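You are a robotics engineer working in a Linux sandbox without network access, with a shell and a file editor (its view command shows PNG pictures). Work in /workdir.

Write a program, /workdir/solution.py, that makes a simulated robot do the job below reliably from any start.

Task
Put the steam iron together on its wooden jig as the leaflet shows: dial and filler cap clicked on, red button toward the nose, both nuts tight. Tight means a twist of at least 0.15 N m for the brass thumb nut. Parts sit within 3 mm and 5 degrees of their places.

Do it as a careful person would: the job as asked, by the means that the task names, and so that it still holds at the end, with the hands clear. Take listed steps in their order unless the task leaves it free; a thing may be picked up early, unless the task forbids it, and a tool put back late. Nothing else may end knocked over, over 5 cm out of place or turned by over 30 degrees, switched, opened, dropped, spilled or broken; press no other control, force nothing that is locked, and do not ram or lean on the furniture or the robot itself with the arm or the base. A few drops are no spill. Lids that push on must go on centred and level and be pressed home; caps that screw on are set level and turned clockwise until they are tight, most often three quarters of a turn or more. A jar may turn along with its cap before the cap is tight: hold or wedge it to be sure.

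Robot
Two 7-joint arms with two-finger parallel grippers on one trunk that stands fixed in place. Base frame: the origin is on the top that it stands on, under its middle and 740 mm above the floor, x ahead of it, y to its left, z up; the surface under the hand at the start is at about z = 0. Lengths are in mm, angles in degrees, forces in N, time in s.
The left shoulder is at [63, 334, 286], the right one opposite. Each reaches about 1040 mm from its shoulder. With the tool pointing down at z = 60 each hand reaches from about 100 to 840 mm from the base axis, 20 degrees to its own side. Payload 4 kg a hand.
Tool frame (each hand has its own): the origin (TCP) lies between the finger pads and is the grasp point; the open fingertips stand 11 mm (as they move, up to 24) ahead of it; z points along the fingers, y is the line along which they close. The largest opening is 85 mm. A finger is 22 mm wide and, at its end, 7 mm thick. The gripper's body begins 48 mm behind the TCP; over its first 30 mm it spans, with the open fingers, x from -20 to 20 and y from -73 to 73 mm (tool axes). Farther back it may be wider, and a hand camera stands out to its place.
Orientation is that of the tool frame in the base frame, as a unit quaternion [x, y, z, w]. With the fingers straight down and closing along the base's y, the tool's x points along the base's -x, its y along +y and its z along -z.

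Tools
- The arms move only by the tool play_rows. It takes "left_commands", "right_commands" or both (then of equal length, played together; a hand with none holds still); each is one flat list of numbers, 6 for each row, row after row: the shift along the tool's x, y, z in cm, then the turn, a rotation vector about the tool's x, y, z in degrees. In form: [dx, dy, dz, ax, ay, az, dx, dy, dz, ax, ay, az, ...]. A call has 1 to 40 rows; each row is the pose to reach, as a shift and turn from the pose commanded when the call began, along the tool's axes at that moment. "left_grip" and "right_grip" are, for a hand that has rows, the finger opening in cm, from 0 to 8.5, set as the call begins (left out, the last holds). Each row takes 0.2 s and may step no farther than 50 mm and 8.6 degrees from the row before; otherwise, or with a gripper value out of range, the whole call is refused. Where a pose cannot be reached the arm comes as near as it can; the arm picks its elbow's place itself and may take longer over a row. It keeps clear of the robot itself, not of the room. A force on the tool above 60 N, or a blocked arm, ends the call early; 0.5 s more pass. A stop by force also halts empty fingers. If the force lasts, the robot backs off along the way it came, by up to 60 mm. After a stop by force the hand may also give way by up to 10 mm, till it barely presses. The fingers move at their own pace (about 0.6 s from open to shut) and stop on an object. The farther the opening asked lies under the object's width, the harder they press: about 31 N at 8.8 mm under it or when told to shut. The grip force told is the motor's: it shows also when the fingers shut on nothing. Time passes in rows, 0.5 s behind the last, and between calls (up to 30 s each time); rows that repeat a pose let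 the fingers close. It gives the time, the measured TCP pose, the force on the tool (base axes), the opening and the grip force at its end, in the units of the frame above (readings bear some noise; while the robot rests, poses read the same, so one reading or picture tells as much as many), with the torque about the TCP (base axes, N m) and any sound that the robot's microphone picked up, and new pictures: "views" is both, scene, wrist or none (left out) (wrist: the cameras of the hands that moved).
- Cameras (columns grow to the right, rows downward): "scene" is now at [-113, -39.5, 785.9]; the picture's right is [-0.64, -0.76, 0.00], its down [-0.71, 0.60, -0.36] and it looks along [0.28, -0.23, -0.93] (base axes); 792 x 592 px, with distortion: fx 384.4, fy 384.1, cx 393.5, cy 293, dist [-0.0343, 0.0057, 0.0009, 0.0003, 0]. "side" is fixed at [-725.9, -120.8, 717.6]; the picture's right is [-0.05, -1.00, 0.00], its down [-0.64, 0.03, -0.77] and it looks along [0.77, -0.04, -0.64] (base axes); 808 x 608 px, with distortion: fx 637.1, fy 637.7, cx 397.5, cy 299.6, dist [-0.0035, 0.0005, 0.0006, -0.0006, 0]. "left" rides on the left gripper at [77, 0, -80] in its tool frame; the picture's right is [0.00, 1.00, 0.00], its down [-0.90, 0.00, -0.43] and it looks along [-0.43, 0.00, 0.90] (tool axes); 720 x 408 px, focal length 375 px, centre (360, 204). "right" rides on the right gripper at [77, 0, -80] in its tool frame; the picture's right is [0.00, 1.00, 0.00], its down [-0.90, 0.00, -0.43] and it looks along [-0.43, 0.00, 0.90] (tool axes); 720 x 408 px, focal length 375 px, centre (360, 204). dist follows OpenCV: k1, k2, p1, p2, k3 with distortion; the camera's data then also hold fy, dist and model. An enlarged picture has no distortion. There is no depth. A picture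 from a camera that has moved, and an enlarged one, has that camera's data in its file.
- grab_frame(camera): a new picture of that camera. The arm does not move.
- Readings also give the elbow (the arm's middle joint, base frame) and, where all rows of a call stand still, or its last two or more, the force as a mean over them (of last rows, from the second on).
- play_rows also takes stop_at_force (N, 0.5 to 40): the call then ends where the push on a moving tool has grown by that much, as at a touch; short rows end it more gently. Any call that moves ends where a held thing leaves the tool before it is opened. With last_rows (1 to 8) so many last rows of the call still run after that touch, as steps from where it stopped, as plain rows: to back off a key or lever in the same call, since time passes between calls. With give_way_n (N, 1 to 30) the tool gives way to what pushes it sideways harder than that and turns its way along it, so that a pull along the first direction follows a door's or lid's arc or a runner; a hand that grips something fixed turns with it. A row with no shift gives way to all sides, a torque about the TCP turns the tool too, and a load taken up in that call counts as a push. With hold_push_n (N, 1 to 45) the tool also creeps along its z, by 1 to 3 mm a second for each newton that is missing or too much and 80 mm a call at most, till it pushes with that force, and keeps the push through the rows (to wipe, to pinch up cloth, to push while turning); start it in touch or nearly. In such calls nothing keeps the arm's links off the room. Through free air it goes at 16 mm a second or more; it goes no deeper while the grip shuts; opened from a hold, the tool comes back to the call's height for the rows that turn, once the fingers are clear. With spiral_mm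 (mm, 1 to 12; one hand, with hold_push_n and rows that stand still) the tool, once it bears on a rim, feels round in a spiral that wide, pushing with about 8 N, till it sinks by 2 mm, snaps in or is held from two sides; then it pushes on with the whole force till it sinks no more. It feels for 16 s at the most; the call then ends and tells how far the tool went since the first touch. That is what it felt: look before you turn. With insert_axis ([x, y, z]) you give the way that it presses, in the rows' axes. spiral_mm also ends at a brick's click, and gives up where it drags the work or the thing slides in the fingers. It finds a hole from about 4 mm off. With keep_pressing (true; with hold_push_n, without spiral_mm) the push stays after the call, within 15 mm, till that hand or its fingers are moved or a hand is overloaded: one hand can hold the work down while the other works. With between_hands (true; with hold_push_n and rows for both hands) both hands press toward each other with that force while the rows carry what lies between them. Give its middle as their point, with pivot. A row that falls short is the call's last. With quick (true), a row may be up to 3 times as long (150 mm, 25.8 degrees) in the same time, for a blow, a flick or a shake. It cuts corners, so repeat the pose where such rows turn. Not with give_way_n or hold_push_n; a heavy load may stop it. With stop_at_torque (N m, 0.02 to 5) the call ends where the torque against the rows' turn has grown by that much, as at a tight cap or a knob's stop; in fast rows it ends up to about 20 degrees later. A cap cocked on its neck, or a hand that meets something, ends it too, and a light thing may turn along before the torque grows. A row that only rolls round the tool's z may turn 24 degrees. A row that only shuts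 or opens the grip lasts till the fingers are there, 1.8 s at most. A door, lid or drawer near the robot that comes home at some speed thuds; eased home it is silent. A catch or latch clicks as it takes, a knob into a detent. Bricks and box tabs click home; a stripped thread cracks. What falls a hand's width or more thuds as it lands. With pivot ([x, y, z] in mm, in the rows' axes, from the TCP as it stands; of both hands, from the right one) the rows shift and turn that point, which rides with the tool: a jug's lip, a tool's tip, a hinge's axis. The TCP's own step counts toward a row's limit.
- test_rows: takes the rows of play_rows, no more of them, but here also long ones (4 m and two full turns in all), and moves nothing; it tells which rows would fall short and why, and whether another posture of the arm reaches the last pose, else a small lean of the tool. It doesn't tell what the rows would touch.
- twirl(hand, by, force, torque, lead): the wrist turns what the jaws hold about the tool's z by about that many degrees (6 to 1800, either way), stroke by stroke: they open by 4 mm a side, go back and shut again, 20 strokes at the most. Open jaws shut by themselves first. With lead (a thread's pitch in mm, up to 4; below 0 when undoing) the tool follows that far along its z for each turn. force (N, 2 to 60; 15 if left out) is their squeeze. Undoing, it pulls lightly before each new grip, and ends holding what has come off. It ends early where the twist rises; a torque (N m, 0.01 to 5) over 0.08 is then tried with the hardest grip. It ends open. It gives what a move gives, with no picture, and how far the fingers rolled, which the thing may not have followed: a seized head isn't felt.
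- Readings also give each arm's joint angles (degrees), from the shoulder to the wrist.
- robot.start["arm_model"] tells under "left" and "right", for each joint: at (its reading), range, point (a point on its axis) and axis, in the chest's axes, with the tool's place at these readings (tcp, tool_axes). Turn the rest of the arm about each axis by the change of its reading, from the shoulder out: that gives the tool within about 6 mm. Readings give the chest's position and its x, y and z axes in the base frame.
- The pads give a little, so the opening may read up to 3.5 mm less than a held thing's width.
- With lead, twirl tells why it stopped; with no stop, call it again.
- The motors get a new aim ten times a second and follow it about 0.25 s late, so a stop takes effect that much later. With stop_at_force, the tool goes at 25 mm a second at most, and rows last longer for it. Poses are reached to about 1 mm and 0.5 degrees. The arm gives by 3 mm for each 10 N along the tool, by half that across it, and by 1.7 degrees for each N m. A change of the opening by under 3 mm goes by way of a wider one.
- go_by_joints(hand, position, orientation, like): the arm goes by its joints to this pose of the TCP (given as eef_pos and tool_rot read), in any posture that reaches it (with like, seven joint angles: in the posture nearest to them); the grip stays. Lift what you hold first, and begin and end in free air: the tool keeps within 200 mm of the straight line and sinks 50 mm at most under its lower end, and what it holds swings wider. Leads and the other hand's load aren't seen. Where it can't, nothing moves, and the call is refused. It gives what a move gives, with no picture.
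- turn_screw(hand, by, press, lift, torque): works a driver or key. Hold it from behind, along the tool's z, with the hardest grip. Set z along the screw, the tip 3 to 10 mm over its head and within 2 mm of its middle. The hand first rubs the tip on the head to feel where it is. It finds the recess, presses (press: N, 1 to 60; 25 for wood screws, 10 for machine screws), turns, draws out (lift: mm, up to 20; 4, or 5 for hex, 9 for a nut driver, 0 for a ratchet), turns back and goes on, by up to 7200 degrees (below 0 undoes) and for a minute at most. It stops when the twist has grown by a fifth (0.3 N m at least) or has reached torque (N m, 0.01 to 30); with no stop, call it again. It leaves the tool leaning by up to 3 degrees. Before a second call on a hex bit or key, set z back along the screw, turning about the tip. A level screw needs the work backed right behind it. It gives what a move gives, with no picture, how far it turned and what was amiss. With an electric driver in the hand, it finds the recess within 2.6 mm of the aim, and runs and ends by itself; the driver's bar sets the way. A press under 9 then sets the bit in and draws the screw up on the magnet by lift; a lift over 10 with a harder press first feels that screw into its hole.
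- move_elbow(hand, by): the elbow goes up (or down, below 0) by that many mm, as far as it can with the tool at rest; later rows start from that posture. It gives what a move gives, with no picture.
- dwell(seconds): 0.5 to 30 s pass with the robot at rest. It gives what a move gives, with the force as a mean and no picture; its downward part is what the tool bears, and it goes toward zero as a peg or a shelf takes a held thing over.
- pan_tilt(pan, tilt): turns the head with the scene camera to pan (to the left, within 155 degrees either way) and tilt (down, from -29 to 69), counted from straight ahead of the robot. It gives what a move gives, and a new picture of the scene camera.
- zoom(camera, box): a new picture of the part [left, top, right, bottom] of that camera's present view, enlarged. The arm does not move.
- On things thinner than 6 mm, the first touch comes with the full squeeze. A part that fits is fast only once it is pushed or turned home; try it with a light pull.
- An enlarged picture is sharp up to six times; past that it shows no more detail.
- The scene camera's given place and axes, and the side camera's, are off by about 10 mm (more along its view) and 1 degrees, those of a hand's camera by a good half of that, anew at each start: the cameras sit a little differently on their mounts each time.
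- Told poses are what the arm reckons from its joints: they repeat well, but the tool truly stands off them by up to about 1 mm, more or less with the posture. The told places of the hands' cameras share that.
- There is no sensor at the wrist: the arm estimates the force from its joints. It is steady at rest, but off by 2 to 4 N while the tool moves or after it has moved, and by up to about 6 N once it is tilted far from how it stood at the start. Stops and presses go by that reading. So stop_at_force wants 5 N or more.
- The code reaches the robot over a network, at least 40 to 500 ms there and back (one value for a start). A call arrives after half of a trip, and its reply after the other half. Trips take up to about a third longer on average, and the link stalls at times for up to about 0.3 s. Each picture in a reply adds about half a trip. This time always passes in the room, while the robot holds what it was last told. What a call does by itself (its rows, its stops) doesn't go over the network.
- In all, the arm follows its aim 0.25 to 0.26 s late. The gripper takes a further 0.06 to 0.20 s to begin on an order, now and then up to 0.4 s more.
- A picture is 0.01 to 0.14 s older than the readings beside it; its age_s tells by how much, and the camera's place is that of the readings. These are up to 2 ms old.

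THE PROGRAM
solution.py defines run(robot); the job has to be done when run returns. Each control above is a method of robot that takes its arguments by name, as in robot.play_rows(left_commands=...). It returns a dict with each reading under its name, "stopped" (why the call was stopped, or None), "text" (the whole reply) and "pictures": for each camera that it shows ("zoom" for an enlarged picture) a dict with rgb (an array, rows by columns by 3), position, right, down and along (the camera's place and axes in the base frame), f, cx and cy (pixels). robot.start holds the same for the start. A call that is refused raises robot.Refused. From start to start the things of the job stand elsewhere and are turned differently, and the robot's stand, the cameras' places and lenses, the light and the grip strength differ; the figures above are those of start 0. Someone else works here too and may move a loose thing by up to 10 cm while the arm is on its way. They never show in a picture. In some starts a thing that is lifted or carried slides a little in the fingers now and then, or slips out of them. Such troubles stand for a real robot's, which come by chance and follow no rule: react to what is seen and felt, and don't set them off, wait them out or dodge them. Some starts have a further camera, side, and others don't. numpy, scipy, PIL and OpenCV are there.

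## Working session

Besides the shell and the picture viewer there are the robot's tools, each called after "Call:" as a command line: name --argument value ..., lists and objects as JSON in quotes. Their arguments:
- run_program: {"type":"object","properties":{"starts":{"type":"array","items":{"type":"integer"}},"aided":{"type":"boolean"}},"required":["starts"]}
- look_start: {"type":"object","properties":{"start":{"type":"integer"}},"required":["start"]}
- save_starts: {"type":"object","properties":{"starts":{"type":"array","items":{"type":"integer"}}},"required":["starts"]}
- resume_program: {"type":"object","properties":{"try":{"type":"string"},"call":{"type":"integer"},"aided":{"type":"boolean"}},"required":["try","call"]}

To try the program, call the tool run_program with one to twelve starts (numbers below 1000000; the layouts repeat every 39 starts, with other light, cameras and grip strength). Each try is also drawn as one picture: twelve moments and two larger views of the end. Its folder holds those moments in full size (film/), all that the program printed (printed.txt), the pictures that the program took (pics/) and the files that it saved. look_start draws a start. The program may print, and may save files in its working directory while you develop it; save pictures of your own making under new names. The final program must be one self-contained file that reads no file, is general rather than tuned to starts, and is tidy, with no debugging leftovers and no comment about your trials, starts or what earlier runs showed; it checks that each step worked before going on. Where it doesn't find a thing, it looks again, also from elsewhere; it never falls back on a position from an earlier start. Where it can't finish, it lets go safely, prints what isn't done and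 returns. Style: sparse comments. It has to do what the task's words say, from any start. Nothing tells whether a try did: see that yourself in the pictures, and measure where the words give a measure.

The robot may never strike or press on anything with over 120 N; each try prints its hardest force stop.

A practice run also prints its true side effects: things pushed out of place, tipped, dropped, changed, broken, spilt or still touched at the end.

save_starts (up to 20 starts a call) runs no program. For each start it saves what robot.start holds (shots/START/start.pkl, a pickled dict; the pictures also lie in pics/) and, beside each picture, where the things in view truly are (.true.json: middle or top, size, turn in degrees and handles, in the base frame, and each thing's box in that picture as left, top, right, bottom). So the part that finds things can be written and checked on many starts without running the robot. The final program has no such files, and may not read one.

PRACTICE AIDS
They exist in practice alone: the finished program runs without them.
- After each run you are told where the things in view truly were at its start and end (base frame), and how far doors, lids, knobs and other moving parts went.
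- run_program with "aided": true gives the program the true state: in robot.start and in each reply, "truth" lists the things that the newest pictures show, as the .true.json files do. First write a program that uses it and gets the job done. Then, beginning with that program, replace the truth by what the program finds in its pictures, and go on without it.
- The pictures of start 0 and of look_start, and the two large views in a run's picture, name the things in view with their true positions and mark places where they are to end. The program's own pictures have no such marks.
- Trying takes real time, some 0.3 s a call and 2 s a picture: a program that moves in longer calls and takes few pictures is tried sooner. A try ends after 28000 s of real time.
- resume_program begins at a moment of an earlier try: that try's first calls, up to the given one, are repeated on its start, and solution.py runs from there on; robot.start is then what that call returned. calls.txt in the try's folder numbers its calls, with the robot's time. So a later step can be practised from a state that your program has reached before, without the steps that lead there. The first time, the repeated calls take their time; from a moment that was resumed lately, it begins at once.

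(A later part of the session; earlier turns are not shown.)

```bash
cd /workdir && cat src/b_parts.py && cat src/f_rig.py && cat dev/cfg.py dev/res.py dev/drops.py tmp/ed.py tmp/lg.sh tmp/build.sh
```

```text
# The iron's frame: x toward the nose, z up from the sole's underside. Each part's own frame has its foot at z = 0.
STATIONS = np.array([0, 17, 37, 61, 90, 120, 147.5, 173, 195, 215, 232, 250]) / 250
BEAM = np.array([45.9, 50.9, 53.7, 55, 54.9, 52.9, 48.25, 40.7, 31.8, 22.1, 12.5, 1]) / 55
JIG_TOP, STUDS, STUD_TOP = 12.0, (-90.0, 35.0), 134.0
COARSE = [0, 3, 6, 11]


def boat(x0, x1, half, z, pick=slice(None)):
    return outline(x0 + STATIONS[pick] * (x1 - x0), BEAM[pick] * half, z)


def box(x0, x1, half, z0, z1):
    return [rect(x0, x1, half, z0), rect(x0, x1, half, z1)]


def bar(x0, x1, half, z0, z1, r):
    steps = [(r - r * np.cos(a), r - r * np.sin(a)) for a in np.radians([0, 30, 60, 86])]
    levels = [(inset, z0 + dz) for inset, dz in steps[::-1]] + [(inset, z1 - dz) for inset, dz in steps]
    return [rect(x0 + inset, x1 - inset, half - inset, z, r - inset) for inset, z in levels]


BOARD = [rect(-160, 140, 75, 0), rect(-160, 140, 75, 10.8), rect(-158.8, 138.8, 73.8, JIG_TOP)]
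PEGS = [lathe(x, side * y, [(5.9, JIG_TOP), (5.9, 15.5), (4.3, 18.2)], 12)
        for x, y in ((-132.1, 25), (-60.1, 62.3), (75.2, 37.3)) for side in (1, -1)]
SCREWS = [(circle(x, y, 3.9, 12.5, 10), 0) for x in (-148, 128) for y in (63, -63)]
RODS = [lathe(x, 0, [(2.45, 22), (2.45, STUD_TOP - 2), (1.45, STUD_TOP)], 12) for x in STUDS]
POSTS = [box(x - 2.5, x + 2.5, 2.5, 22, STUD_TOP) for x in STUDS]
SHAPES = {
    "jig": Shape([BOARD] + PEGS, [(boat(-125, 125, 55, 12.1), 1)] + SCREWS),
    "plate": Shape([[boat(-122.4, 122.4, 53.5, 0), boat(-125, 125, 55, 6)],
                    box(-105, 50, 20, 6, 18) + [rect(-103, 48, 18, 22)]] + RODS),
    "studs": Shape(RODS, (), 1),
    "shield": Shape([[boat(-125, 125, 55, 0), boat(-125, 125, 55, 11.7), boat(-121.7, 120.8, 51.4, 18)]],
                    [(rect(-105.6, 50.6, 20.55, 18), 0)]),
    "tank": Shape([[boat(-113.6, 111.7, 29.35, 0), boat(-113.6, 111.7, 29.35, 22.7), boat(-110.1, 107.8, 25.95, 28)],
                   lathe(72, 0, [(7.5, 28), (7.5, 32.6), (4, 35)]),
                   lathe(-28, 0, [(3.95, 28), (3.95, 34.8), (2.15, 37)])],
                  [(circle(x, 0, 3.3, 28, 40), 1) for x in STUDS] + [(circle(72, 0, 3.4, 35.1), 1)], 2.5),
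    "handle": Shape([bar(-81.5, 78.6, 15, 42.5, 66.9, 7.15),
                     [rect(-84.5, -41.2, 19.3, 1.5, 4.8), rect(-81.5, -45.1, 19.2, 36.5, 4.8)],
                     [rect(47.5, 81, 13.6, 1.5, 4.8), rect(50, 76, 14, 36.5, 4.8)]],
                    [(circle(x, 0, 3.23, 66.8, 24), 0) for x in (-62.5, 62.5)]
                    + [(rect(25.5, 41.5, 6.87, 67.2), 0)], 1.5),
    "dial": Shape([lathe(0, 0, [(19.4, 0), (19.4, 7), (19, 13), (18.4, 15), (16.5, 16)], 36)],
                  [(circle(0, 0, 13, 16.1, 60), -1), (circle(0, 0, 4.2, 0), 0)], 1.5),
    "cap": Shape([lathe(0, 0, [(12, 0), (12, 14), (11.4, 15.4), (10, 16)], 48)], [(circle(0, 0, 7.8, 0, 30), 0)], 1.5),
    "nut": Shape([lathe(0, 0, [(11.4, 0), (11.4, 12.5), (11.1, 13)], 48)],
                 [(circle(0, 0, 2.85, z, 30), z > 0) for z in (0, 13)], 1.5),
    "leaflet": Shape([[rect(-210, 210, 2, 0) + [0, -94, 0], rect(-210, 210, 2, 265) + [0, 58, 0]]], (), 12),
}
HULLS = {
    "jig": Shape([box(-160, 140, 75, 0, 14)]
                 + [lathe(*peg[0].mean(axis=0)[:2], [(8, 12), (8, 18)], 4) for peg in PEGS], (), 10),
    "plate": Shape([[boat(-125, 130, 57, z, COARSE) for z in (0, 6)], box(-105, 50, 20, 6, 22)] + POSTS, (), 20),
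    "shield": Shape([[r + [0, y, 0] for r in box(-125, 50, 17.2, 0, 18)] for y in (37.8, -37.8)]
                    + [box(-125, -105.5, 46, 0, 18), [outline([50, 127], [46, 5], z) for z in (0, 18)]], (), 20),
    "tank": Shape([[boat(-113, 117, 31, z, COARSE) for z in (0, 29)],
                   box(-32, -24, 4, 28, 37), box(64, 80, 8, 28, 35)], (), 20),
    "handle": Shape([box(-82, 79, 15, 41, 66), box(-85, -41, 20, 0, 41), box(47, 81, 14, 0, 41)], (), 20),
    "dial": Shape([lathe(0, 0, [(21, 0), (21, 16)], 8)], (), 20),
    "cap": Shape([lathe(0, 0, [(13, 0), (13, 16)], 8)], (), 20),
    "nut": Shape([lathe(0, 0, [(13, 0), (13, 13)], 8)], (), 20),
    "leaflet": Shape([[rect(-210, 210, 96, 0), rect(-210, 210, 3, 265) + [0, 58, 0]]], (), 20),
}
SEATS = {"plate": flat(0, 0, 0), "shield": flat(0, 0, 6), "tank": flat(0, 0, 24), "dial": flat(-28, 0, 52),
         "cap": flat(72, 0, 52), "handle": flat(-27.5, 0, 52), "nut 1": flat(STUDS[0], 0, 117),
         "nut 2": flat(STUDS[1], 0, 117)}
# The height and the lean that a seated part may seem to have.
SEATED = {"plate": (3, 1), "shield": (4.5, 2.5), "tank": (6, 3.5), "handle": (6, 3.5), "dial": (6, 5), "cap": (6, 5),
          "nut": (9, 5)}
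ROUND, CLICKING = ("dial", "cap", "nut"), ("dial", "cap")
REVERSALS = {"cap": pose((0, 0, 16), (180, 0, 0)), "handle": flat(0, 0, 0, 180)}
THREADED = {"tank": 28.0, "handle": 66.8}  # the heights of the rims of their holes


def kind_of(name):
    return name.split()[0]


def flesh(kind):
    """Points spread through a part's body."""
    shape = SHAPES[kind]
    points = np.random.default_rng(0).uniform(shape.points.min(axis=0), shape.points.max(axis=0), (8000, 3))
    return points[shape.holds(points) & HULLS[kind].holds(points)][:150]


# ---------------------------------------------------------------- the robot's body

MOUNT = pose((77, 0, -80), (0, -25.5, 0)) @ pose(turn=(0, 0, 90))


def fingertip(opening):
    """How far the fingertips stand ahead of the TCP: they swing forward as they shut."""
    return np.sqrt(57.15 ** 2 - (opening / 2 - 5.15) ** 2) - 32.26


def fingers(opening):
    """The fingers as solids in the tool's frame, a little too large, to mask them in the hand's pictures."""
    tip, y = fingertip(opening), opening / 2
    solids = []
    for side in (1, -1):
        solids.append([r + [0, side * (y + 7), 0] for r in box(-13.5, 13.5, 9.5, tip - 40, tip + 2.5)])
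        solids.append([r + [0, side * (y + 14), 0] for r in box(-22, 22, 22, tip - 75, tip - 33)])
    return Shape(solids, (), 100)


def hand_balls(opening):
    """Rows of x, y, z, radius that fill the hand, in the tool's frame."""
    tip, y = fingertip(opening), opening / 2
    balls = [(0, 0, -z, 40) for z in (100, 130, 160)] + [(0, 0, -z, 47) for z in (200, 240, 275)]
    balls += [(85, 0, -100, 23), (55, 0, -115, 10), (55, 0, -155, 22)]
    for s in (1, -1):
        balls += [(x, s * (y + 4), tip - 4, 4) for x in (-7, 7)]
        balls += [(x, s * (y + 6.5), tip - z, 7) for x in (-4, 4) for z in (13, 23, 33)]
        balls += [(x, s * b, z, 12) for x in (-9, 9) for b, z in ((y + 18, tip - 47), (y / 2 + 38, -58), (55, -80))]
        balls += [(0, s * 18, -72, 25), (-42, s * 7, -96, 16), (-42, s * 7, -112, 16), (55, s * 32, -155, 22)]
    return np.array(balls, float)


def capsule(a, b, radius, n):
    return np.c_[np.linspace(a, b, n), np.full(n, radius)]


MAST = np.r_[capsule((0, 0, 5), (0, 0, 45), 52, 3), capsule((-105, 11, 105), (54, 11, 105), 16, 11),
             capsule((-105, -11, 105), (54, -11, 105), 16, 11), [(-85, 0, 110, 40)],
             capsule((-5, 0, 130), (-157, 0, 720), 26, 24), [(-120, 0, 770, 85)]]


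# ---------------------------------------------------------------- moving and looking


class Rig:
    """The robot's controls and latest readings. `lens` corrects a camera's mount, `frame` an arm's reckoning."""

    def __init__(self, robot):
        self.robot, self.state = robot, dict(robot.start)
        chest = np.array(self.state["chest position"])
        self.arms = {hand: Arm(self.state["arm_model"][hand], chest) for hand in HANDS}
        self.lens = {camera: np.eye(4) for camera in (*HANDS, "scene")}
        self.frame = {camera: np.eye(4) for camera in self.lens}
        self.eye, self.blue, self.calibrated, self.sounds, self.bumps = {}, {}, set(), [], 0

    def call(self, name, **arguments):
        try:
            reply = getattr(self.robot, name)(**arguments)
        except self.robot.Refused as refusal:
            raise Trouble(f"{name} was refused: {refusal}") from None
        self.state.update(reply)
        self.sounds += re.findall(r"[a-z]+", " ".join(re.findall(r"^heard:(.*)", reply["text"], re.MULTILINE)))
        trace(self, name, arguments, reply)  #dbg
        return reply

    def read(self, hand, name):
        return np.array(self.state[f"{hand}_{name}"], float)

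    def tool(self, hand):
        T = pose(self.read(hand, "eef_pos"))
        T[:3, :3] = Rotation.from_quat(self.read(hand, "tool_rot")).as_matrix()
        return self.frame[hand] @ T

    def joints(self, hand):
        return self.read(hand, "joint angles")

    def opening(self, hand):
        return float(self.read(hand, "gripper_width"))

    def body(self, hand):
        return self.arms[hand].body(self.joints(hand), self.opening(hand))

    def rows(self, hand, rows, grip=None, **options):
        options[hand + "_commands"] = np.ravel(rows).astype(float).tolist()
        if grip is not None:
            options[hand + "_grip"] = float(np.clip(grip, 0, 85)) / 10
        return self.call("play_rows", **options)

    def grip(self, hand, opening):
        self.rows(hand, np.zeros((3, 6)), opening)

    def rest(self):
        self.call("dwell", seconds=0.5)

    def move(self, hand, goal, pace=25.0, **options):
        """Goes straight to a pose by `pace` mm a row. Returns why it stopped short, if it did."""
        while True:
            step = inv(self.tool(hand)) @ goal
            whole = np.r_[step[:3, 3] / 10, turn_of(step)]
            count = int(max(10 * norm(whole[:3]) / pace, norm(whole[3:]) / 5)) + 1
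            shares = np.arange(1, count + 1)[:38] / count
            stopped = self.rows(hand, np.r_[shares, shares[-1]][:, None] * whole, **options)["stopped"]
            if stopped or count <= 38:
                return stopped
            if norm((inv(self.tool(hand)) @ goal)[:3, 3]) > norm(step[:3, 3]) - 10 * pace:
                return "the arm falls short"

    def wriggle(self, hand, goal, radius):
        """Creeps to a pose in level circles that swell and fade, so that a hole finds its stud."""
        tool, shares = self.tool(hand), np.linspace(0, 1, 39)[1:, None]
        step, phase = inv(tool) @ goal, np.radians(57) * np.arange(38)[:, None]
        swell = radius * np.minimum(4 * shares, 1) * np.minimum(5 - 5 * shares, 1) * (0.85 + 0.15 * np.cos(phase * 0.4))
        circling = swell * (np.cos(phase) * tool[0, :3] + np.sin(phase) * tool[1, :3])
        swaying = 0.7 * np.maximum(swell - 1.2, 0) * np.sin(phase * 0.63) * tool[2, :3]
        rows = np.c_[(shares * step[:3, 3] + circling) / 10, shares * turn_of(step) + swaying]
        return self.rows(hand, np.r_[rows, rows[-1:]])["stopped"]

    def go(self, hand, goal, within=3.0, **options):
        """Moves through free air and corrects what the joints' friction leaves over."""
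        for _ in range(4):
            stopped = self.move(hand, goal, **options)
            if stopped:
                raise Trouble(f"the {hand} arm was stopped: {stopped}")
            miss = inv(self.tool(hand)) @ goal
            if norm(miss[:3, 3]) + 0.5 * norm(turn_of(miss)) < within:
                return
        if norm(miss[:3, 3]) > 4:
            raise Trouble(f"the {hand} arm falls short")

    def advance(self, hand, goal, pace, force=7):
        """Feels its way toward a pose for as long as it gets on. Returns how far off it ends."""
        left = apart(self.tool(hand), goal)[0]
        while True:
            stopped = self.move(hand, goal, pace, stop_at_force=force)
            before, left = left, apart(self.tool(hand), goal)[0]
            if not stopped or left < 4.5 or before - left < 2:
                return left

    def follow(self, hand, postures):
        """Goes by the joints, in hops so short that the robot has no choice of way."""
        arm = self.arms[hand]
        for goal in postures:
            start = self.joints(hand)
            for hops in range(int(np.abs(goal - start)[:6].max() / 50) + 1, 9):
                Q = np.linspace(start, goal, 2 * hops + 1)
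                tools = arm.forward(Q)[2]
                bulge = tools[1::2, :3, 3] - (tools[:-1:2, :3, 3] + tools[2::2, :3, 3]) / 2
                if norm(bulge, axis=1).max() < 70 and bulge[:, 2].min() > -25:
                    break
            for before, q in zip(Q[::2], Q[2::2]):
                stopped = self.hop(hand, q)
                if stopped:
                    self.bumps += 1
                    self.hop(hand, before)
                    raise Trouble(f"the {hand} arm was stopped: {stopped}")

    def hop(self, hand, q):
        """Where the robot finds no way by the joints, the same way is taken in short straight moves."""
        arm = self.arms[hand]
        T = arm.tool_at(q)
        try:
            return self.call("go_by_joints", hand=hand, position=T[:3, 3].tolist(), like=q.tolist(),
                             orientation=Rotation.from_matrix(T[:3, :3]).as_quat().tolist())["stopped"]
        except Trouble:
            log("hop refused", hand, self.joints(hand), q, self.joints(other_than(hand)))  #dbg
            for T in arm.forward(np.linspace(self.joints(hand), q, 5)[1:])[2]:
                self.go(hand, self.frame[hand] @ T, 6)
            return None

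    def sight(self, camera, picture, whole=True):
        sight = Sight(picture, None if whole and camera == "scene" else self.blue.get(camera))
        sight.camera, sight.told = camera, self.frame[camera] @ sight.T
        sight.T = sight.told @ self.lens[camera]
        balls = np.concatenate([MAST[:-6]] + [self.arms[h].stand if h == camera else self.body(h) for h in HANDS])
        sight.mask_balls(balls + [0, 0, 0, 8 if camera == "scene" else 0])
        if camera != "scene":
            sight.mask_shape(fingers(self.opening(camera)), inv(MOUNT @ self.lens[camera]))
            self.eye[camera] = inv(self.tool(camera)) @ sight.T
        if whole:
            self.blue[camera] = sight.balance()
        return sight

    def look(self, camera):
        return self.sight(camera, self.call("grab_frame", camera=camera)["pictures"][camera])

    def magnify(self, sight, points):
        """An enlarged picture of the part of a fresh sight that holds the points."""
        uv = sight.project(points).clip(0, sight.size)
        half = sight.size * np.clip(((np.ptp(uv, axis=0) + 16) / sight.size).max(), 1 / 6, 1) / 2
        middle = np.clip((uv.min(axis=0) + uv.max(axis=0)) / 2, half, sight.size - half)
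        box = np.r_[middle - half, middle + half].astype(int).tolist()
        return self.sight(sight.camera, self.call("zoom", camera=sight.camera, box=box)["pictures"]["zoom"], False)
RESUME=('025_start75',347); SWING=0.6
def AFTER(j):
    for n in ('nut 1','nut 2'):
        s=j.straddle(n,3.5); truth('nut',s)
        r=j.rig.call('twirl',hand=j.hand,by=90,force=60,torque=0.17,lead=0.8); log('test',r['fingers rolled'],r['stopped']); j.leave(38,75*EZ); j.rig.look(j.hand); truth('nut',s)

def run(robot):
    import io,sys,traceback,time
    out=sys.stdout; sys.stdout=f=open('log.txt','w',buffering=1); t0=time.time()
    j=revive(robot,*RESUME); j.bench.survey=lambda:None; step=j.step
    j.step=lambda name: None if name in j.done else step(name)
    try:
        j.run()
        if globals().get('AFTER'): AFTER(j)
    except Exception: traceback.print_exc(file=f)
    sys.stdout=out; L=open('log.txt').read().split('\n')
    print(' '.join(l[:70].replace('Setback: ','') for l in L if l.startswith(('Setback','Not done','The iron')) or 'Error' in l)[-500:],f'{time.time()-t0:.0f}s')

def run(robot):
    import io,sys,traceback,time
    out=sys.stdout; sys.stdout=f=open('log.txt','w',buffering=1); t0=time.time()
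    j=revive(robot,*RESUME) if RESUME else Job(robot)
    if RESUME: j.bench.survey=lambda:None
    rng=np.random.default_rng(int(abs(robot.start['left_eef_pos'][0]*10)+abs(robot.start['right_eef_pos'][1]*10)))
    todo=set(TODO); install=j.install; step=j.step; search=j.bench.search
    def mystep(name):
        if name in j.done: return
        if name in FLIP:
            FLIP.remove(name); t=next(t for t in j.bench.loose if t.kind=='nut'); t.T=t.T@pose((0,0,13),(180,0,0))
        step(name)
    j.step=mystep
    def once(kind):
        try: search(kind)
        except Trouble as e:
            if 'was found' in str(e): raise RuntimeError(str(e))
            raise
    j.bench.search=once
    def faulty(planner):
        name,kind,hand,rig,b=planner.name,planner.kind,j.hand,j.rig,j.bench
        if name not in todo: return install(planner)
        todo.discard(name)
        mode=rng.choice(['jig','jig','table'] if kind in('plate','shield','tank') else ['jig','table','table'])
        if mode=='table' and kind not in('plate','shield','tank'):
            place,Q=planner.resting_place(hand,j.in_tool()); b.travel(hand,Q,j.load())
            turn=pose(turn=(rng.choice([-1,1])*rng.uniform(35,50),0,0) if kind=='handle' else (0,rng.uniform(-40,60),0))
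            goal=raised(rig.tool(hand)@turn,-rng.uniform(0,40))
        elif mode=='table': goal=raised(rig.tool(hand)@pose(turn=(0,rng.uniform(-15,15),0)),30)
        else:
            turns=np.array([flat(0,0,0,y) for y in range(0,360 if kind in ROUND else 1,15)])
            cost,_,Q=planner.over_seat(hand,turns@inv(j.in_tool())); k=(cost+np.abs(Q-rig.joints(hand)).max(axis=1)/100).argmin()
            b.travel(hand,Q[k],j.load())
            goal=shifted(rig.tool(hand)@pose(turn=(0,0,rng.normal(0,12))),np.r_[rng.normal(0,22,2),5])
        rig.move(hand,goal)
        side=rng.normal(0,0.9,2); rig.rows(hand,[np.r_[side*k,0,0,0,0] for k in(1,2,3,3)],GRIPS[kind].width+14); rig.grip(hand,0)
        log('FORCED DROP',name,mode,rig.tool(hand)[:3,3]); keep(j,'drop')
        raise Trouble('forced drop')
    j.install=faulty
    if not FLIP: j.tighten=lambda name:None
    try: j.run()
    except Exception: traceback.print_exc(file=f)
    sys.stdout=out; L=open('log.txt').read().split('\n')
    print(' '.join(l[:70].replace('Setback: ','') for l in L if l.startswith(('Setback','Not done','The iron')) or 'Error' in l)[-500:],f'{time.time()-t0:.0f}s')
def sub(f,a,b,n=1):
    f='/workdir/'+f; s=open(f).read(); assert a in s,(f,a); open(f,'w').write(s.replace(a,b) if n==0 else s.replace(a,b,n))
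def cut(f,a,b,new):
    f='/workdir/'+f; s=open(f).read(); i=s.index(a); j=s.index(b,i) if b else len(s); open(f,'w').write(s[:i]+new+s[j:])
#!/bin/bash
# lg.sh RUN [from call] [width]
awk -v n=${2:-0} '{ if (match($0,/^\[[0-9]+\]/)) c=substr($0,2,RLENGTH-2)+0; if (c>=n) print }' /workdir/runs/$1/log.txt | awk '/TRUE/{ if(p ~ /located|verify|close look/) {sub(/^ +/," "); sub(/ est .*/,""); printf "%s", $0}; p=""; next} {p=$0} /^\[[0-9]+\] +(held|stage|line up|inspect|hole|note|posture off|KEEP|studs|twirl)/{next} /FORCE;/ && !/heard/{next} {sub(/\[ *-?[0-9]+\. .*\] None/,""); if(/heard/){h=$0; sub(/.*heard/,"heard",h); $0=$1" "h}; printf "\n%s", $0}' | cut -c1-${3:-170}
#!/bin/bash
# build.sh [dev extra files...]: dev build when given "dev"
cd /workdir
if [ "$1" = dev ]; then shift; cat src/*.py dev/hooks.py "$@" > solution.py
else cat src/*.py | grep -v '#dbg' > solution.py; fi
python -c "import ast;ast.parse(open('solution.py').read())" && wc -l solution.py
python -m pyflakes solution.py 2>/dev/null | head
```

```bash
cd /workdir && cat src/e_plan.py | sed -n 1,100p; cat dev/hooks.py; cat dev/main.py
```

```text
class Space:
    """What one arm must keep clear of: things as (kind, pose), walls as (normal, offset), and the rest of the robot."""

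    def __init__(self, arm, things, walls, others, floor, doubt, berth):
        self.arm, self.balls, self.floor, self.berth = arm, np.r_[MAST, others], floor, berth
        solids = [(normal[None], np.array([offset])) for normal, offset in [(EZ, 0.0)] + walls]
        for kind, T in things:
            for normals, offsets in HULLS[kind].planes:
                normals = normals @ T[:3, :3].T
                solids.append((normals, offsets + normals @ T[:3, 3] + (doubt if kind == "leaflet" else 0)))
        self.normals, self.offsets = (np.concatenate(column) for column in zip(*solids))
        self.firsts = np.cumsum([0] + [len(offsets) for _, offsets in solids[:-1]])

    def from_solids(self, balls, table=True):
        heights = np.maximum.reduceat(balls[..., :3] @ self.normals.T - self.offsets, self.firsts, axis=-1)
        return (heights[..., 0 if table else 1:].min(axis=-1) - balls[..., 3]).min(axis=-1)

    @staticmethod
    def from_balls(balls, others):
        gaps = cdist(balls[..., :3].reshape(-1, 3), others[:, :3]) - others[:, 3]
        return (gaps.min(axis=1).reshape(balls.shape[:-1]) - balls[..., 3]).min(axis=-1)

    def from_robot(self, balls):
        return self.from_balls(balls, np.r_[self.balls, self.arm.stand])

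    def hand_room(self, tools, opening, load=None):
        """The gaps of the hand to the things, and to the robot less a reserve; a load counts toward the second."""
        balls = placed(tools, hand_balls(opening))
        gap = np.minimum(self.from_solids(balls), (balls[..., 2] - balls[..., 3]).min(axis=1) - self.floor)
        if load is not None:
            balls = np.concatenate([balls, placed(tools, load)], axis=1)
        return np.minimum(gap, self.from_robot(balls) - 8)

    def room(self, Q, opening, load=None, carried=False):
        """For each posture the smallest gap. A load that is not yet carried may touch things."""
        links, tools = self.arm.links(Q)
        gap = np.minimum(self.from_solids(links), self.from_balls(links, self.balls)) - self.berth
        gap = np.minimum(gap, self.hand_room(tools, opening, load))
        tips = placed(tools, hand_balls(opening)[::3] if load is None else np.r_[hand_balls(opening)[::3], load[::3]])
        upper = norm(tips[:, :, None, :3] - links[:, None, :6, :3], axis=3) - tips[..., 3:] - 60
        gap = np.minimum(gap, upper.min(axis=(1, 2)))
        return np.minimum(gap, self.from_solids(placed(tools, load))) if carried and load is not None else gap

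    def postures(self, tools, shifts, opening, load=None):
        """For each tool pose the best posture that also allows a straight shift: costs, postures before and after."""
        cost, before, after = np.full(len(tools), np.inf), np.zeros((len(tools), 7)), np.zeros((len(tools), 7))
        shifts = np.broadcast_to(shifts, (len(tools), 3))
        wrists = norm(tools[:, :3, 3] - self.arm.lengths[2] * tools[:, :3, 2] - self.arm.shoulder, axis=1)
        open_ones = np.flatnonzero((wrists > 230) & (wrists < self.arm.lengths[:2].sum()))
        if len(open_ones):
            open_ones = open_ones[self.hand_room(tools[open_ones], opening, load) > 0.3]
        for swivels in ([0], [15, -15, 30, -30], [45, -45, 60, -60]):
            if not len(open_ones):
                break
            i, swivel = np.repeat(open_ones, len(swivels)), np.tile(swivels, len(open_ones)).astype(float)
            Q, ok = self.arm.solve(tools[i], swivel)
            first, slack, gap = Q, np.full(len(i), np.inf), np.zeros(len(i))
            for share in np.linspace(0, 1, 7 if shifts.any() else 1):
                i, swivel, first, Q, slack, gap = (column[ok] for column in (i, swivel, first, Q, slack, gap))
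                if not len(i):
                    ok = ok[:0]
                    break
                Q, ok = self.arm.reach(Q, shifted(tools[i], share * shifts[i]), 3)
                last = share == 1 or not shifts.any()
                gap = self.room(Q, opening, load, carried=last)
                ok, slack = ok & (gap > (8 if last else 0)), np.minimum(slack, self.arm.slack(Q))
            for k in np.flatnonzero(ok):
                price = abs(swivel[k]) / 15 + 2 * np.exp(-slack[k] / 5) + 2 * np.exp(-gap[k] / 20)
                if price < cost[i[k]]:
                    cost[i[k]], before[i[k]], after[i[k]] = price, first[k], Q[k]
            open_ones = open_ones[cost[open_ones] > 1 + max(swivels) / 15]
        return cost, before, after

    def waypoints(self, start, goal, count, folded):
        """Postures between two others: lifted and drawn in, or else folded every way to get past the mast."""
        share = np.r_[[0, 1] * 5, RANDOM.random(count)][:, None]
        Q = start + share * (goal - start)
        Q[10:, :3] += RANDOM.normal(0, [20, 5, 20], (count, 3))
        if folded:
            Q[100:, 1:6] = RANDOM.uniform([-25, -20, 60, -20, 5], [20, 20, 142, 20, 110], (count - 90, 5))
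        tools = self.arm.forward(Q[:130])[2]
        outward = unit((tools[:, :3, 3] - self.arm.shoulder) * [1, 1, 0])
        tools[:, :3, 3] += RANDOM.uniform(0, 300, (len(tools), 1)) * EZ
        tools[4:, :3, 3] += RANDOM.uniform(-250, 100, (len(tools) - 4, 1)) * outward[4:]
        return np.r_[self.arm.reach(Q[:130], tools)[0], Q[130:]]

    def route(self, start, goal, opening, load=None):
        """Postures to pass through, joined by straight moves of the joints, or None."""
        for count, wanted in ((0, 25), (40, 25), (120, 12), (800, 12), (2500, 10)):
            nodes = np.array([start, goal])
            if count:
                Q = self.waypoints(start, goal, count, count > 120)
                nodes = np.r_[nodes, Q[(self.arm.slack(Q) > 0) & (self.room(Q, opening, load, True) > wanted)][:600]]
            needed = np.minimum(self.room(nodes, opening, load, True) - 3, wanted)
            lengths = norm((nodes[:, None] - nodes) * [2, 2, 1, 1.5, 0.7, 1, 0.3], axis=2) + 25
            if count > 120:
                lengths *= lengths < np.sort(lengths)[:, min(30, len(nodes) - 1), None]
                lengths = np.maximum(lengths, lengths.T)

import pickle, time, sys, traceback
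np.set_printoptions(precision=2, suppress=True, linewidth=190)
NAMES={'sole plate':'plate','cream heat shield':'shield','green water tank':'tank','grey handle':'handle','black heat dial':'dial','yellow filler cap':'cap','brass thumb nut':'nut','leaflet':'leaflet'}
DBG={'n':0,'truth':[],'verbose':0}
def log(*a): print(f"[{DBG['n']}]",*a)
import re
def short(t):
    t=str(t)
    t=re.sub(r"(left|right) joints allow a turn about the tool's z of: \[.*?\]",'',t)
    t=t.replace('the force on the tool changed by as much as was asked','FORCE').replace("the commanded pose now lies on the row's line, as far along as the tool got",'').replace(' (right hand)','').replace(' (left hand)','').replace('stopped in row','row')
    return t[:420]
def trace(rig,name,a,r):
    DBG['n']+=1
    if DBG['n']>DBG.get('max',1000): raise RuntimeError('too many calls')
    if 'truth' in r: DBG['truth']=r['truth']
    ex=[l for l in r['text'].split('\n') if l.strip() and not l.startswith(('left_','right_','chest','head','clock','truth'))]
    h=a.get('hand') or ('left' if 'left_commands' in a else 'right' if 'right_commands' in a else None)
    if name=='go_by_joints':
        d=np.abs(rig.joints(h)-a['like']).max()
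        if d>6: log('  posture off',h,rig.joints(h)-a['like'])
        ex=ex[1:]
    if not h and any('hear' in l for l in ex): log(' >',name,short(' / '.join(l for l in ex if 'hear' in l)))
    if h and (r['stopped'] or DBG['verbose'] and name!='go_by_joints' or any('sound' in l or 'hear' in l for l in ex)):
        log(' >',name,{k:v for k,v in a.items() if 'commands' not in k and k not in('position','like','orientation')},'t',r.get('clock'),rig.read(h,'eef_pos'),'F',rig.read(h,'force'),'w',rig.opening(h),rig.read(h,'finger_force'),'|',short(r['stopped']),'|',short(' / '.join(ex)))
def truth(kind,T,top=False):
    c=[t for t in DBG['truth'] if NAMES.get(t['name'])==kind]
    if c:
        t=min(c,key=lambda t:norm(T[:2,3]-t['centre'][:2])); print('      TRUE',t['centre'][:2],t['yaw'],t['tilt'],t.get('foot_top_z'),'est',T[:3,3],round(yaw_of(T),1),round(lean_of(T),1))
def report(b,s):
    log('note',s.camera,' '.join(f'{t.kind[:2]}({t.T[0,3]:.0f},{t.T[1,3]:.0f}'+('' if t.kind in ROUND else f',{yaw_of(t.T):.0f}')+f'|{t.trust:.2f})' for t in sorted(b.loose,key=lambda t:t.kind)),'MISSING '+' '.join(b.missing()) if b.missing() else '')
def snap(name,sight,items,s=1):
    img=cv2.resize(sight.rgb[...,::-1],None,fx=s,fy=s,interpolation=cv2.INTER_CUBIC)
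    for (shape,T),col in zip(items,[(255,0,255),(0,255,0),(0,0,255),(255,255,0),(255,0,0),(0,255,255)]*3):
        i=shape.seen_from(inv(T)[:3,3]); P=apply(T,shape.points[i]); ok=sight.in_sight(P)
        for u in (sight.pixels(P[ok])+.5)*s-.5: cv2.circle(img,(int(u[0]*16),int(u[1]*16)),12,col,-1,cv2.LINE_AA,4)
    cv2.imwrite(f"d{DBG['n']:03d}_{name}.jpg",img,[1,88])
    pickle.dump(dict(f=sight.f,centre=sight.centre,T=sight.T,mask=cv2.imencode('.png',(sight.depth>0).astype(np.uint8))[1],items=[(next(k for k in SHAPES if SHAPES[k] is s),T) for s,T in items]),open(f"d{DBG['n']:03d}_{name}.pkl",'wb'))

def keep(job,tag):
    r,b=job.rig,job.bench; th=lambda t:None if t is None else (t.kind,t.T,t.trust)
    d=dict(rig={k:getattr(r,k) for k in('lens','frame','eye','blue','calibrated','sounds')},model={k:r.robot.start[k] for k in('arm_model','chest position') if k in r.robot.start},
       bench={k:getattr(b,k) for k in('jig','mounted','area','walls','floor','doubt','first_bodies','tones','lost','astray')},table=b.table[::7],loose=[th(t) for t in b.loose],held=th(job.held),hand=job.hand,done=list(SEATS)[:list(SEATS).index(tag)] if tag in SEATS else list(SEATS) if tag.startswith('setting') else list(b.mounted),state={k:v for k,v in r.state.items() if k.startswith(HANDS)})
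    pickle.dump(d,open(f"k{DBG['n']}.pkl",'wb')); log('KEEP',tag)
def revive(robot,run,call):
    d=pickle.load(open(f'/workdir/runs/{run}/k{call}.pkl','rb')); DBG['n']=call
    for k,v in d['model'].items(): robot.start.setdefault(k,v)
    robot.start.update(d.get('state',{})); robot.start.update({k:v for k,v in robot.dwell(seconds=0.5).items() if k not in('pictures',)})
    j=Job(robot); j.rig.__dict__.update(d['rig']); j.bench.__dict__.update(d['bench']); j.bench.table=d['table']
    j.bench.loose=[Thing(*t) for t in d['loose']]; j.held=d['held'] and Thing(*d['held']); j.hand=d['hand']; j.done=d['done']
    return j
def dump(b,name,kind,place,sights):
    pickle.dump(dict(kind=kind,place=place,tones=b.tones.get(kind),truth=[t for t in DBG['truth'] if NAMES.get(t['name'])==kind],loose=[(t.kind,t.T) for t in b.loose],jig=b.jig,mounted=b.mounted,
        sights=[dict(jpg=cv2.imencode('.png',s.rgb)[1],T=s.T,f=s.f,centre=s.centre,blue=s.blue,depth=cv2.imencode('.png',s.depth.astype(np.uint16))[1]) for s in sights]),open(f"L{DBG['n']:04d}_{kind}.pkl",'wb'))

def run(robot):
    import io,sys,traceback,time
    out=sys.stdout; sys.stdout=f=open('log.txt','w',buffering=1); t0=time.time()
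    j=Job(robot)
    try: j.run()
    except Exception: traceback.print_exc(file=f)
    sys.stdout=out; L=open('log.txt').read().split('\n')
    print(' '.join(l[:110] for l in L if l.startswith(('Setback','Not done','The iron')) or 'Error' in l)[-500:],f'{time.time()-t0:.0f}s')
```

```bash
cd /workdir && grep -n "twirl\|KEEP\|verify\|Setback" runs/029_start93/log.txt | grep -v "^.*FORCE" | sed -n 1,200p | cut -c1-200 | awk 'NR>18' | head -70
```

```text
246:[364] KEEP insert
280:[388] verify handle 0.9 [-0.86  0.79 -1.76] 0.37 -0.06
282:[388] KEEP nut 1
292:[409] KEEP insert
307:[422] verify nut 1 0.92 [-0.25 -1.09  4.99] 1.1 0.38
311:[429]   twirl 720.0 None [-0.47 -0.57 -0.77]
313:[431]   twirl 1440.0 None [-0.57 -1.27 -2.57]
315:[433]  > twirl {'hand': 'right', 'by': 720, 'force': 15, 'torque': 0.25, 'lead': 0.8} t 877.5 [520.4 -41.3 158.7] F [ 0.7 -0.8 -1.2] w 34.8 0.1 | the twist at the wrist rose to the torque asked fo
316:[433]   twirl 2120.0 the twist at the wrist rose to the torque asked for [-0.27 -2.17 -4.27]
318:[435]  > twirl {'hand': 'right', 'by': 180, 'force': 60, 'torque': 0.25, 'lead': 0.8} t 892.4 [520.1 -41.1 159.8] F [ 1.4 -1.5 -1.8] w 36.0 0.0 | the twist at the wrist rose to the torque asked fo
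319:[435]   twirl 2150.0 the twist at the wrist rose to the torque asked for [-0.57 -1.97 -3.17]
323:[439] verify nut 1 0.82 [-0.08 -0.5   0.55] 1.12 -0.51
325:[439] KEEP nut 2
334:Setback: the right arm was stopped: stopped in row 7 (right hand): the held thing left the tool; the commanded pose is now the measured one.
348:[482] KEEP insert
363:[495] verify nut 2 0.88 [-0.33  0.03  0.87] 1.09 -0.15
367:[502]   twirl 720.0 None [-0.05 -1.41 -0.97]
369:[504]   twirl 1440.0 None [-0.05 -1.31  0.63]
371:[506]   twirl 2160.0 None [-0.95 -1.91  0.73]
373:[508]   twirl 2340.0 None [-0.75 -1.91 -0.27]
375:[510]   twirl 2520.0 None [-1.05 -2.31 -0.07]
377:[512]   twirl 2700.0 None [-0.25 -3.01  0.33]
379:[514]   twirl 2880.0 None [-0.05 -1.61  0.83]
381:[516]   twirl 3060.0 None [-0.24 -0.71 -0.27]
383:[518]   twirl 3240.0 None [-0.24 -0.11  1.13]
385:[520]   twirl 3420.0 None [-0.64 -0.11  0.43]
387:[522]   twirl 3600.0 None [-0.74 -0.11  1.33]
389:[524]   twirl 3780.0 None [-0.54 -0.31  1.03]
391:[526]   twirl 3960.0 None [-0.84 -0.81  0.43]
393:[528]   twirl 4140.0 None [-0.34 -0.01 -0.07]
395:[530]   twirl 4320.0 None [-0.04  0.39  0.43]
397:[532]   twirl 4500.0 None [-1.14  0.49  1.13]
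401:[536] verify nut 2 0.78 [-0.33  0.34 -0.84] 1.12 -0.02
403:Setback: the nut 2 is not tight.
406:[545]   twirl 720.0 None [1.03 0.01 1.72]
408:[547]   twirl 1440.0 None [ 0.14 -1.49  0.72]
410:[549]   twirl 2160.0 None [ 0.73 -0.59  1.12]
412:[551]   twirl 2340.0 None [ 0.43 -0.79  0.22]
414:[553]   twirl 2520.0 None [ 0.84 -1.19  0.92]
416:[555]   twirl 2700.0 None [ 1.43 -0.49  0.92]
418:[557]   twirl 2880.0 None [ 1.13 -0.79  0.22]
420:[559]   twirl 3060.0 None [ 0.63 -0.59  0.02]
422:[561]   twirl 3240.0 None [ 0.74 -1.09  1.02]
424:[563]   twirl 3420.0 None [-0.06 -1.49  1.32]
426:[565]   twirl 3600.0 None [ 0.14 -0.99  0.22]
428:[567]   twirl 3780.0 None [ 0.14 -1.79  0.22]
430:[569]   twirl 3960.0 None [-0.26 -1.49  1.22]
432:[571]   twirl 4140.0 None [ 0.74 -1.79  1.32]
434:[573]   twirl 4320.0 None [ 0.34 -2.29  1.82]
436:[575]   twirl 4500.0 None [ 0.74 -1.79  1.02]
440:[579] verify nut 2 0.85 [ 0.49 -1.04 -0.07] 1.2 -0.2
442:Setback: the nut 2 is not tight.
445:[587]   twirl 720.0 None [ 0.1  -1.7   0.08]
447:[589]   twirl 1440.0 None [ 0.6  -1.3   0.08]
449:[591]   twirl 2160.0 None [ 0.7  -0.9   1.38]
451:[593]   twirl 2340.0 None [ 0.9  -0.9  -0.42]
453:[595]   twirl 2520.0 None [ 0.9  -0.8  -0.02]
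455:[597]   twirl 2700.0 None [0.79 0.4  0.28]
457:[599]   twirl 2880.0 None [0.29 0.7  0.58]
459:[601]   twirl 3060.0 None [-0.21  0.4   0.08]
461:[603]   twirl 3240.0 None [0.49 1.4  1.08]
463:[605]   twirl 3420.0 None [ 0.49  1.1  -0.62]
465:[607]   twirl 3600.0 None [ 0.79  0.7  -0.22]
467:[609]   twirl 3780.0 None [-0.01  1.4  -0.32]
469:[611]   twirl 3960.0 None [-0.51  1.1  -0.62]
471:[613]   twirl 4140.0 None [-1.01  1.8   1.18]
473:[615]   twirl 4320.0 None [-1.11  1.2   0.38]
475:[617]   twirl 4500.0 None [-1.11  1.3  -0.92]
479:[621] verify nut 2 0.84 [ 0.06 -0.17 -0.79] 1.46 0.18
481:Setback: the nut 2 is not tight.
```

```bash
cd /workdir && sed -n 100,182p src/e_plan.py; grep -n "held\|stage\|Setback\|plan \|KEEP" runs/029_start92/log.txt | sed -n 1,400p | awk -F'[][]' '{print}' | grep -n "cap" | cut -c1-160 | head -40
```

```text
                lengths = np.maximum(lengths, lengths.T)
            checked = np.zeros(lengths.shape, bool)
            for _ in range(400):
                total, before = dijkstra(lengths, indices=0, return_predecessors=True)
                if np.isinf(total[1]):
                    break
                path = [1]
                while path[0]:
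                    path.insert(0, before[path[0]])
                for a, b in zip(path, path[1:]):
                    if not checked[a, b]:
                        steps = np.linspace(nodes[a], nodes[b], int(lengths[a, b] / 3))
                        floor = np.linspace(needed[a], needed[b], len(steps))
                        checked[a, b] = (self.room(steps, opening, load, True) > floor).all()
                    if not checked[a, b]:
                        lengths[a, b] = lengths[b, a] = 0
                        break
                else:
                    return nodes[path[1:]]
        return None


# ---------------------------------------------------------------- grips

# The width held, the opening to come with, and how far to draw back from the table and to rise over the seat.
Grip = namedtuple("Grip", "width opening retreat rise")
GRIPS = {"plate": Grip(40, 66, 165, 150), "shield": Grip(34.5, 54, 130, 160), "tank": Grip(58.5, 80, 130, 150),
         "handle": Grip(30, 56, 130, 125), "dial": Grip(39, 60, 130, 115), "cap": Grip(24, 46, 130, 115),
         "nut": Grip(23.5, 46, 130, 70)}
# Where the fingertips go in a part's frame: x, y, z, yaw, and what that costs.
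SPOTS = {"plate": [(-12, 0, 9, 0, 0), (-43, 0, 9, 180, 0.3)],
         "shield": [(x, y, 8, yaw, 0) for y in (37.7, -37.7) for x, yaw in ((-25, 0), (-32, 180))],
         "tank": [(-35, 0, 8, 180, 0), (-20, 0, 8, 0, 0.5)],
         "handle": [(-8, 0, 44, 0, 0), (-3, 0, 44, 180, 0)],
         **{kind: [(0, 0, 3.5, yaw, 0) for yaw in range(-180, 180, 20)] for kind in ROUND}}
PITCHES = (0, 6, -6, 12, -12, 24, -24, 30, 36, 42, 48)
# How far a rough hold may differ from those: along the part, in yaw, and in roll.
ROUGH = {"plate": ((0,), (0, -25, 25), (0, -10, 10)), "shield": ((0, -45, 45), (0, -25, 25), (0, -10, 10)),
         "tank": ((0, -40, 40), (0, -20, 20), (0, -10, 10)), "handle": ((0, -15), (0, -25, 25), (0, -22, 22, -42, 42)),
         **{kind: ((0,), (0, 5, 10, 15), (0, -4, 4, -8, 8)) for kind in ROUND}}
HEEL = [(-115.3, y, 8, yaw, 1) for y in (-5, 5) for yaw in (90, -90)]


def load_balls(kind, T):
    return np.c_[apply(T, HULLS[kind].points[::2]), np.zeros(len(HULLS[kind].points[::2]))]


def grips(kind, spots, alongs=(0,), skews=(0,), rolls=(0,)):
    """Tool poses in the part's frame, with what each costs."""
    width, found = GRIPS[kind].width, []
    for (x, y, z, yaw, cost), along, skew, roll, pitch in product(spots, alongs, skews, rolls, PITCHES):
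        slant, lean = np.sin(np.radians([abs(roll), pitch]))
        z = max(z, (9 if kind == "plate" else 2.5) + (width / 2 + 7) * slant)
        T = downward((x + along, y, z + 8 * abs(lean)), yaw + skew, pitch, roll)
        if kind in ROUND:
            T = shifted(T, 8 * lean * flat(0, 0, 0, yaw + skew)[:3, 0])
        found.append((cost + abs(pitch) / 8 + abs(along) / 30 + abs(skew) / 12 + abs(roll) / 5, T))
    return np.array([cost for cost, _ in found]), np.array([T for _, T in found]) @ pose((0, 0, -fingertip(width)))


def turning_grips(kind, T):
    """Holds all round a level line through a part at T, about which it can be turned upright; and holds from top to
    bottom, which only serve to get it out of a corner."""
    axis = np.cross(EZ, T[:3, 2]) @ T[:3, :3]
    yaws = range(0, 180, 30) if lean_of(T) > 160 else [np.degrees(np.arctan2(axis[1], axis[0])) + 90]
    pivots, waist = [(0, 8, yaw) for yaw in yaws], 8
    if kind == "handle":
        pivots, waist = [(64, 9, 90), (-63, 9, 90)], 54
    angles = range(-180, 180, 6)
    holds = [downward((x, 0, z), yaw + flip, pitch) for (x, z, yaw), flip, pitch in product(pivots, (0, 180), angles)]
    holds += [downward((0, 0, waist), yaw, 0, roll) for yaw, roll in product(angles, (90, -90))]
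    return np.concatenate([holds @ pose((0, 0, depth - fingertip(GRIPS[kind].width))) for depth in (2, 6)])


def as_laid(held):
    """How a part with this pose in the tool stands when the hand has tipped it as near to upright as it can."""
    pitch = np.degrees(np.arctan2(held[0, 2], -held[2, 2]))
    return downward((0, 0, 0), 0, np.clip(pitch, -40, 56)) @ held


def way_out(tools):
    """The direction in which a hand leaves the table: between straight up and back along its fingers."""
    return unit(EZ - tools[..., :3, 2])
69:168:[267] KEEP cap
70:169:[267] plan cap seat right 1.8 [  -9.   31.   -0.   93.    0.   56. -131.] None
71:171:[271] plan cap seat right 1.5 [  -9.   31.   -0.   93.    0.   56. -131.] None
72:174:[280]   held cap 0.65 [0.32 0.92 0.11] [-0.  0. -0.] tries 9
73:176:[284]   held cap 0.95 [-0.83 -0.7   2.31] [ 1.12 -1.36  0.  ] tries 0
75:180:[289]   held cap 0.46 [-1.21 -0.91 12.43] [-1.25  1.51 -0.  ] tries 54
76:185:[292]   held cap 0.58 [ 3.54  2.9  -8.8 ] [ 5.7  -6.88  0.01] tries 8
77:190:[295]   held cap 0.54 [ 1.16  0.94 -1.02] [ 0.89 -1.08  0.  ] tries 54
78:195:[301]   held cap 0.5 [-4.07 -3.33 11.62] [-13.41  16.19  -0.03] tries 54
79:201:[305]   held cap 0.55 [-0.48 -0.4   0.59] [-0.03  0.03 -0.  ] tries 54
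81:204:[308]   held cap 0.56 [ 0.98  0.83 -0.8 ] [ 3.92 -4.73  0.01] tries 7
82:206:[311]   held cap 0.66 [-0.84 -0.69  1.1 ] [-0.    0.01  0.  ] tries 0
84:209:[314]   held cap 0.63 [ 0.06  0.06 -0.04] [ 0.15 -0.19  0.  ] tries 0
85:211:[317]   held cap 0.56 [ 0.6   0.5  -0.15] [ 4.28 -5.16  0.01] tries 7
87:214:[320]   held cap 0.59 [-0.08 -0.04  0.12] [ 0.06 -0.07 -0.  ] tries 0
88:216:[323]   held cap 0.59 [-0.57 -0.51  0.91] [-0.23  0.27  0.  ] tries 0
90:219:[326]   held cap 0.66 [ 0.46  0.42 -0.61] [ 0.06 -0.08 -0.  ] tries 0
91:221:[329]   held cap 0.6 [ 2.45  1.97 -8.16] [ 0.38 -0.46  0.  ] tries 2
93:225:[332]   held cap 0.63 [-2.33 -1.91  7.77] [-4.6   5.56 -0.01] tries 13
94:230:[335]   held cap 0.56 [-1.57 -1.3   1.77] [-4.45  5.37 -0.01] tries 13
95:235:[341]   held cap 0.51 [-0.25 -0.2   0.29] [-0.13  0.16 -0.  ] tries 54
97:243:[351]   held cap 0.59 [-0.22 -0.17  0.3 ] [-0.12  0.14 -0.  ] tries 0
98:247:[357] plan cap seat right 1.5 [ 45.  30.  -0.  96.   0.  54. -85.] None
99:249:[360] plan cap seat right 1.3 [ 46.  30.  -0.  96.   0.  54. -86.] None
100:252:[369]   held cap 0.96 [ 0.05 -0.25  0.35] [-0. -0. -0.] tries 0
101:254:[373]   held cap 1.0 [ 0.32 -0.3   0.73] [ 0.37  0.44 -0.  ] tries 0
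103:258:[381]   held cap 0.98 [-0.09  0.05 -0.4 ] [-0.21 -0.25  0.  ] tries 0
104:263:[384]   held cap 0.98 [ 0.04 -0.07  0.04] [-0.33 -0.4   0.  ] tries 0
105:268:[387]   held cap 0.97 [ 0.09 -0.07  0.03] [-0.47 -0.57  0.  ] tries 0
```

```bash
cd /workdir && ls runs/029_start92 | grep -v "^d[0-9]\|^k[0-9]" ; sed -n 278,292p runs/029_start92/calls.txt | cut -c1-250; for r in runs/029_* runs/028_* runs/026_* runs/025_*; do [ -f $r/log.txt ] && grep -h " > " $r/log.txt | grep -o " w [0-9.]* [0-9.]*" | awk '$3>10{printf "%s ", $2}'; echo; done | head -40
```

```text
calls.txt
film
film.png
log.txt
pics
printed.txt
solution.py
278 463.8 s dwell
279 463.8 s grab_frame
280 464.0 s zoom
281 465.9 s play_rows
282 468.1 s play_rows
283 468.1 s grab_frame
284 468.3 s zoom
285 470.8 s go_by_joints
286 471.8 s play_rows
287 476.5 s play_rows
288 476.6 s grab_frame
289 476.7 s zoom
290 479.1 s play_rows
291 479.2 s grab_frame
292 479.4 s zoom
39.9 39.7 23.9 23.5 
40.2 38.6 23.8 
39.9 58.4 39.5 24.1 23.4 23.1 23.1 
40.0 38.1 23.5 0.0 0.0 
0.0 0.0 40.2 40.2 19.5 19.5 19.1 19.1 19.1 24.2 0.0 
40.0 38.4 23.6 0.0 0.0 0.0 
40.0 40.0 23.6 0.0 30.1 23.6 
40.0 57.9 38.7 23.7 0.0 23.7 23.7 
40.0 38.4 23.7 30.1 
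40.0 38.8 23.6 
40.0 38.9 24.1 30.0 
40.0 39.6 23.6 30.0 30.0 30.0 
39.9 39.9 39.7 23.9 23.9 23.9 30.0 22.9 22.9 
39.9 39.5 23.6 
40.2 0.0 58.5 39.8 23.8 24.2 24.2 

40.0 58.3 38.1 23.5 23.5 
40.0 39.6 23.6 
39.9 39.2 23.4 
40.0 58.4 39.6 23.7 30.0 
40.1 58.3 39.1 23.5 24.0 
0.0 40.0 40.0 40.0 40.0 58.3 38.4 23.6 
0.0 40.1 40.1 0.0 38.4 23.5 23.3 23.3 0.0 23.3 23.3 
40.0 38.9 24.0 24.0 0.0 
39.9 38.4 23.5 
40.0 39.6 24.1 
40.0 40.0 58.2 40.0 24.0 
40.1 58.5 38.8 24.1 
```

```bash
cd /workdir && cat runs/02[3-9]_*/log.txt | grep "held \(cap\|dial\|nut\)" | awk '{k=$3; s=int($4*10)/10; c[k" "s]++} END{for(x in c) print x, c[x]}' | sort | awk '{printf "%s:%s=%s  ", $1,$2,$3} END{print ""}'; grep -H "held \(cap\|dial\|nut\) 0\.[0-6]" runs/02[3-9]_*/log.txt | grep -v start92 | cut -c1-130 | head -40
```

```text
cap:0.4=3  cap:0.5=12  cap:0.6=6  cap:0.8=8  cap:0.9=149  cap:1=84  dial:0.8=32  dial:0.9=187  dial:1=2  nut:0.1=1  nut:0.7=1  nut:0.8=10  nut:0.9=571  nut:1=86  
runs/024_start39/log.txt:[366]   held nut 0.17 70 [14.37 -0.01  5.66] [ -0.04 -32.21   0.01] tries 54
runs/024_start57/log.txt:[249]   held cap 0.43 46 [ 2.26 -1.9  -6.26] [ 9.29 10.97  0.  ] tries 63
runs/024_start57/log.txt:[253]   held cap 0.52 26 [-1.87  1.6  -6.34] [4.26 5.02 0.  ] tries 8
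runs/024_start57/log.txt:[259]   held cap 0.41 78 [-4.36  3.92  2.99] [1.7  1.97 0.01] tries 0
```

```bash
cd /workdir && grep -n "def other_way_round" -A22 src/c_zfind.py; grep -n "LIES" src/*.py; grep -n "REVERSALS" src/*.py
```

```text
205:    def other_way_round(self, kind, T):
206-        """Whether a part thought to be at T is reversed, going by the handle's red button or the cap's dark bore."""
207-        if kind == "handle":
208-            here, there = (self.lookup(self.paint("red"), self.project(apply(T, circle(x, 0, 4, 67)))).mean()
209-                           for x in (33.5, -33.5))
210-            return there > max(here, 0)
211-        facing = T[:3, 2] @ unit(self.T[:3, 3] - T[:3, 3])
212-        near_end = T if facing > 0 else T @ REVERSALS["cap"]
213-        inner, rim = (np.median(self.brightness(near_end, radii, 16)) for radii in ((4, 6), [10]))
214-        return kind == "cap" and abs(facing) > 0.35 and (inner < 0.72 * rim) == (facing > 0)
src/c_zlocate.py:5:LIES = {"handle": (0, 90, -90, 180), "dial": (0, 90, 180), "cap": (0, 90, 180), "nut": (0, 90)}
src/c_zlocate.py:51:        for roll, yaw in product(LIES.get(self.kind, (0,)), range(0, 360, 45)):
src/h_choose.py:46:        if lean_of(thing.T) > 35 and self.kind in LIES:
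src/b_parts.py:74:REVERSALS = {"cap": pose((0, 0, 16), (180, 0, 0)), "handle": flat(0, 0, 0, 180)}
src/c_zfind.py:212:        near_end = T if facing > 0 else T @ REVERSALS["cap"]
src/i_job.py:109:                thing.T = T @ REVERSALS[kind]
```

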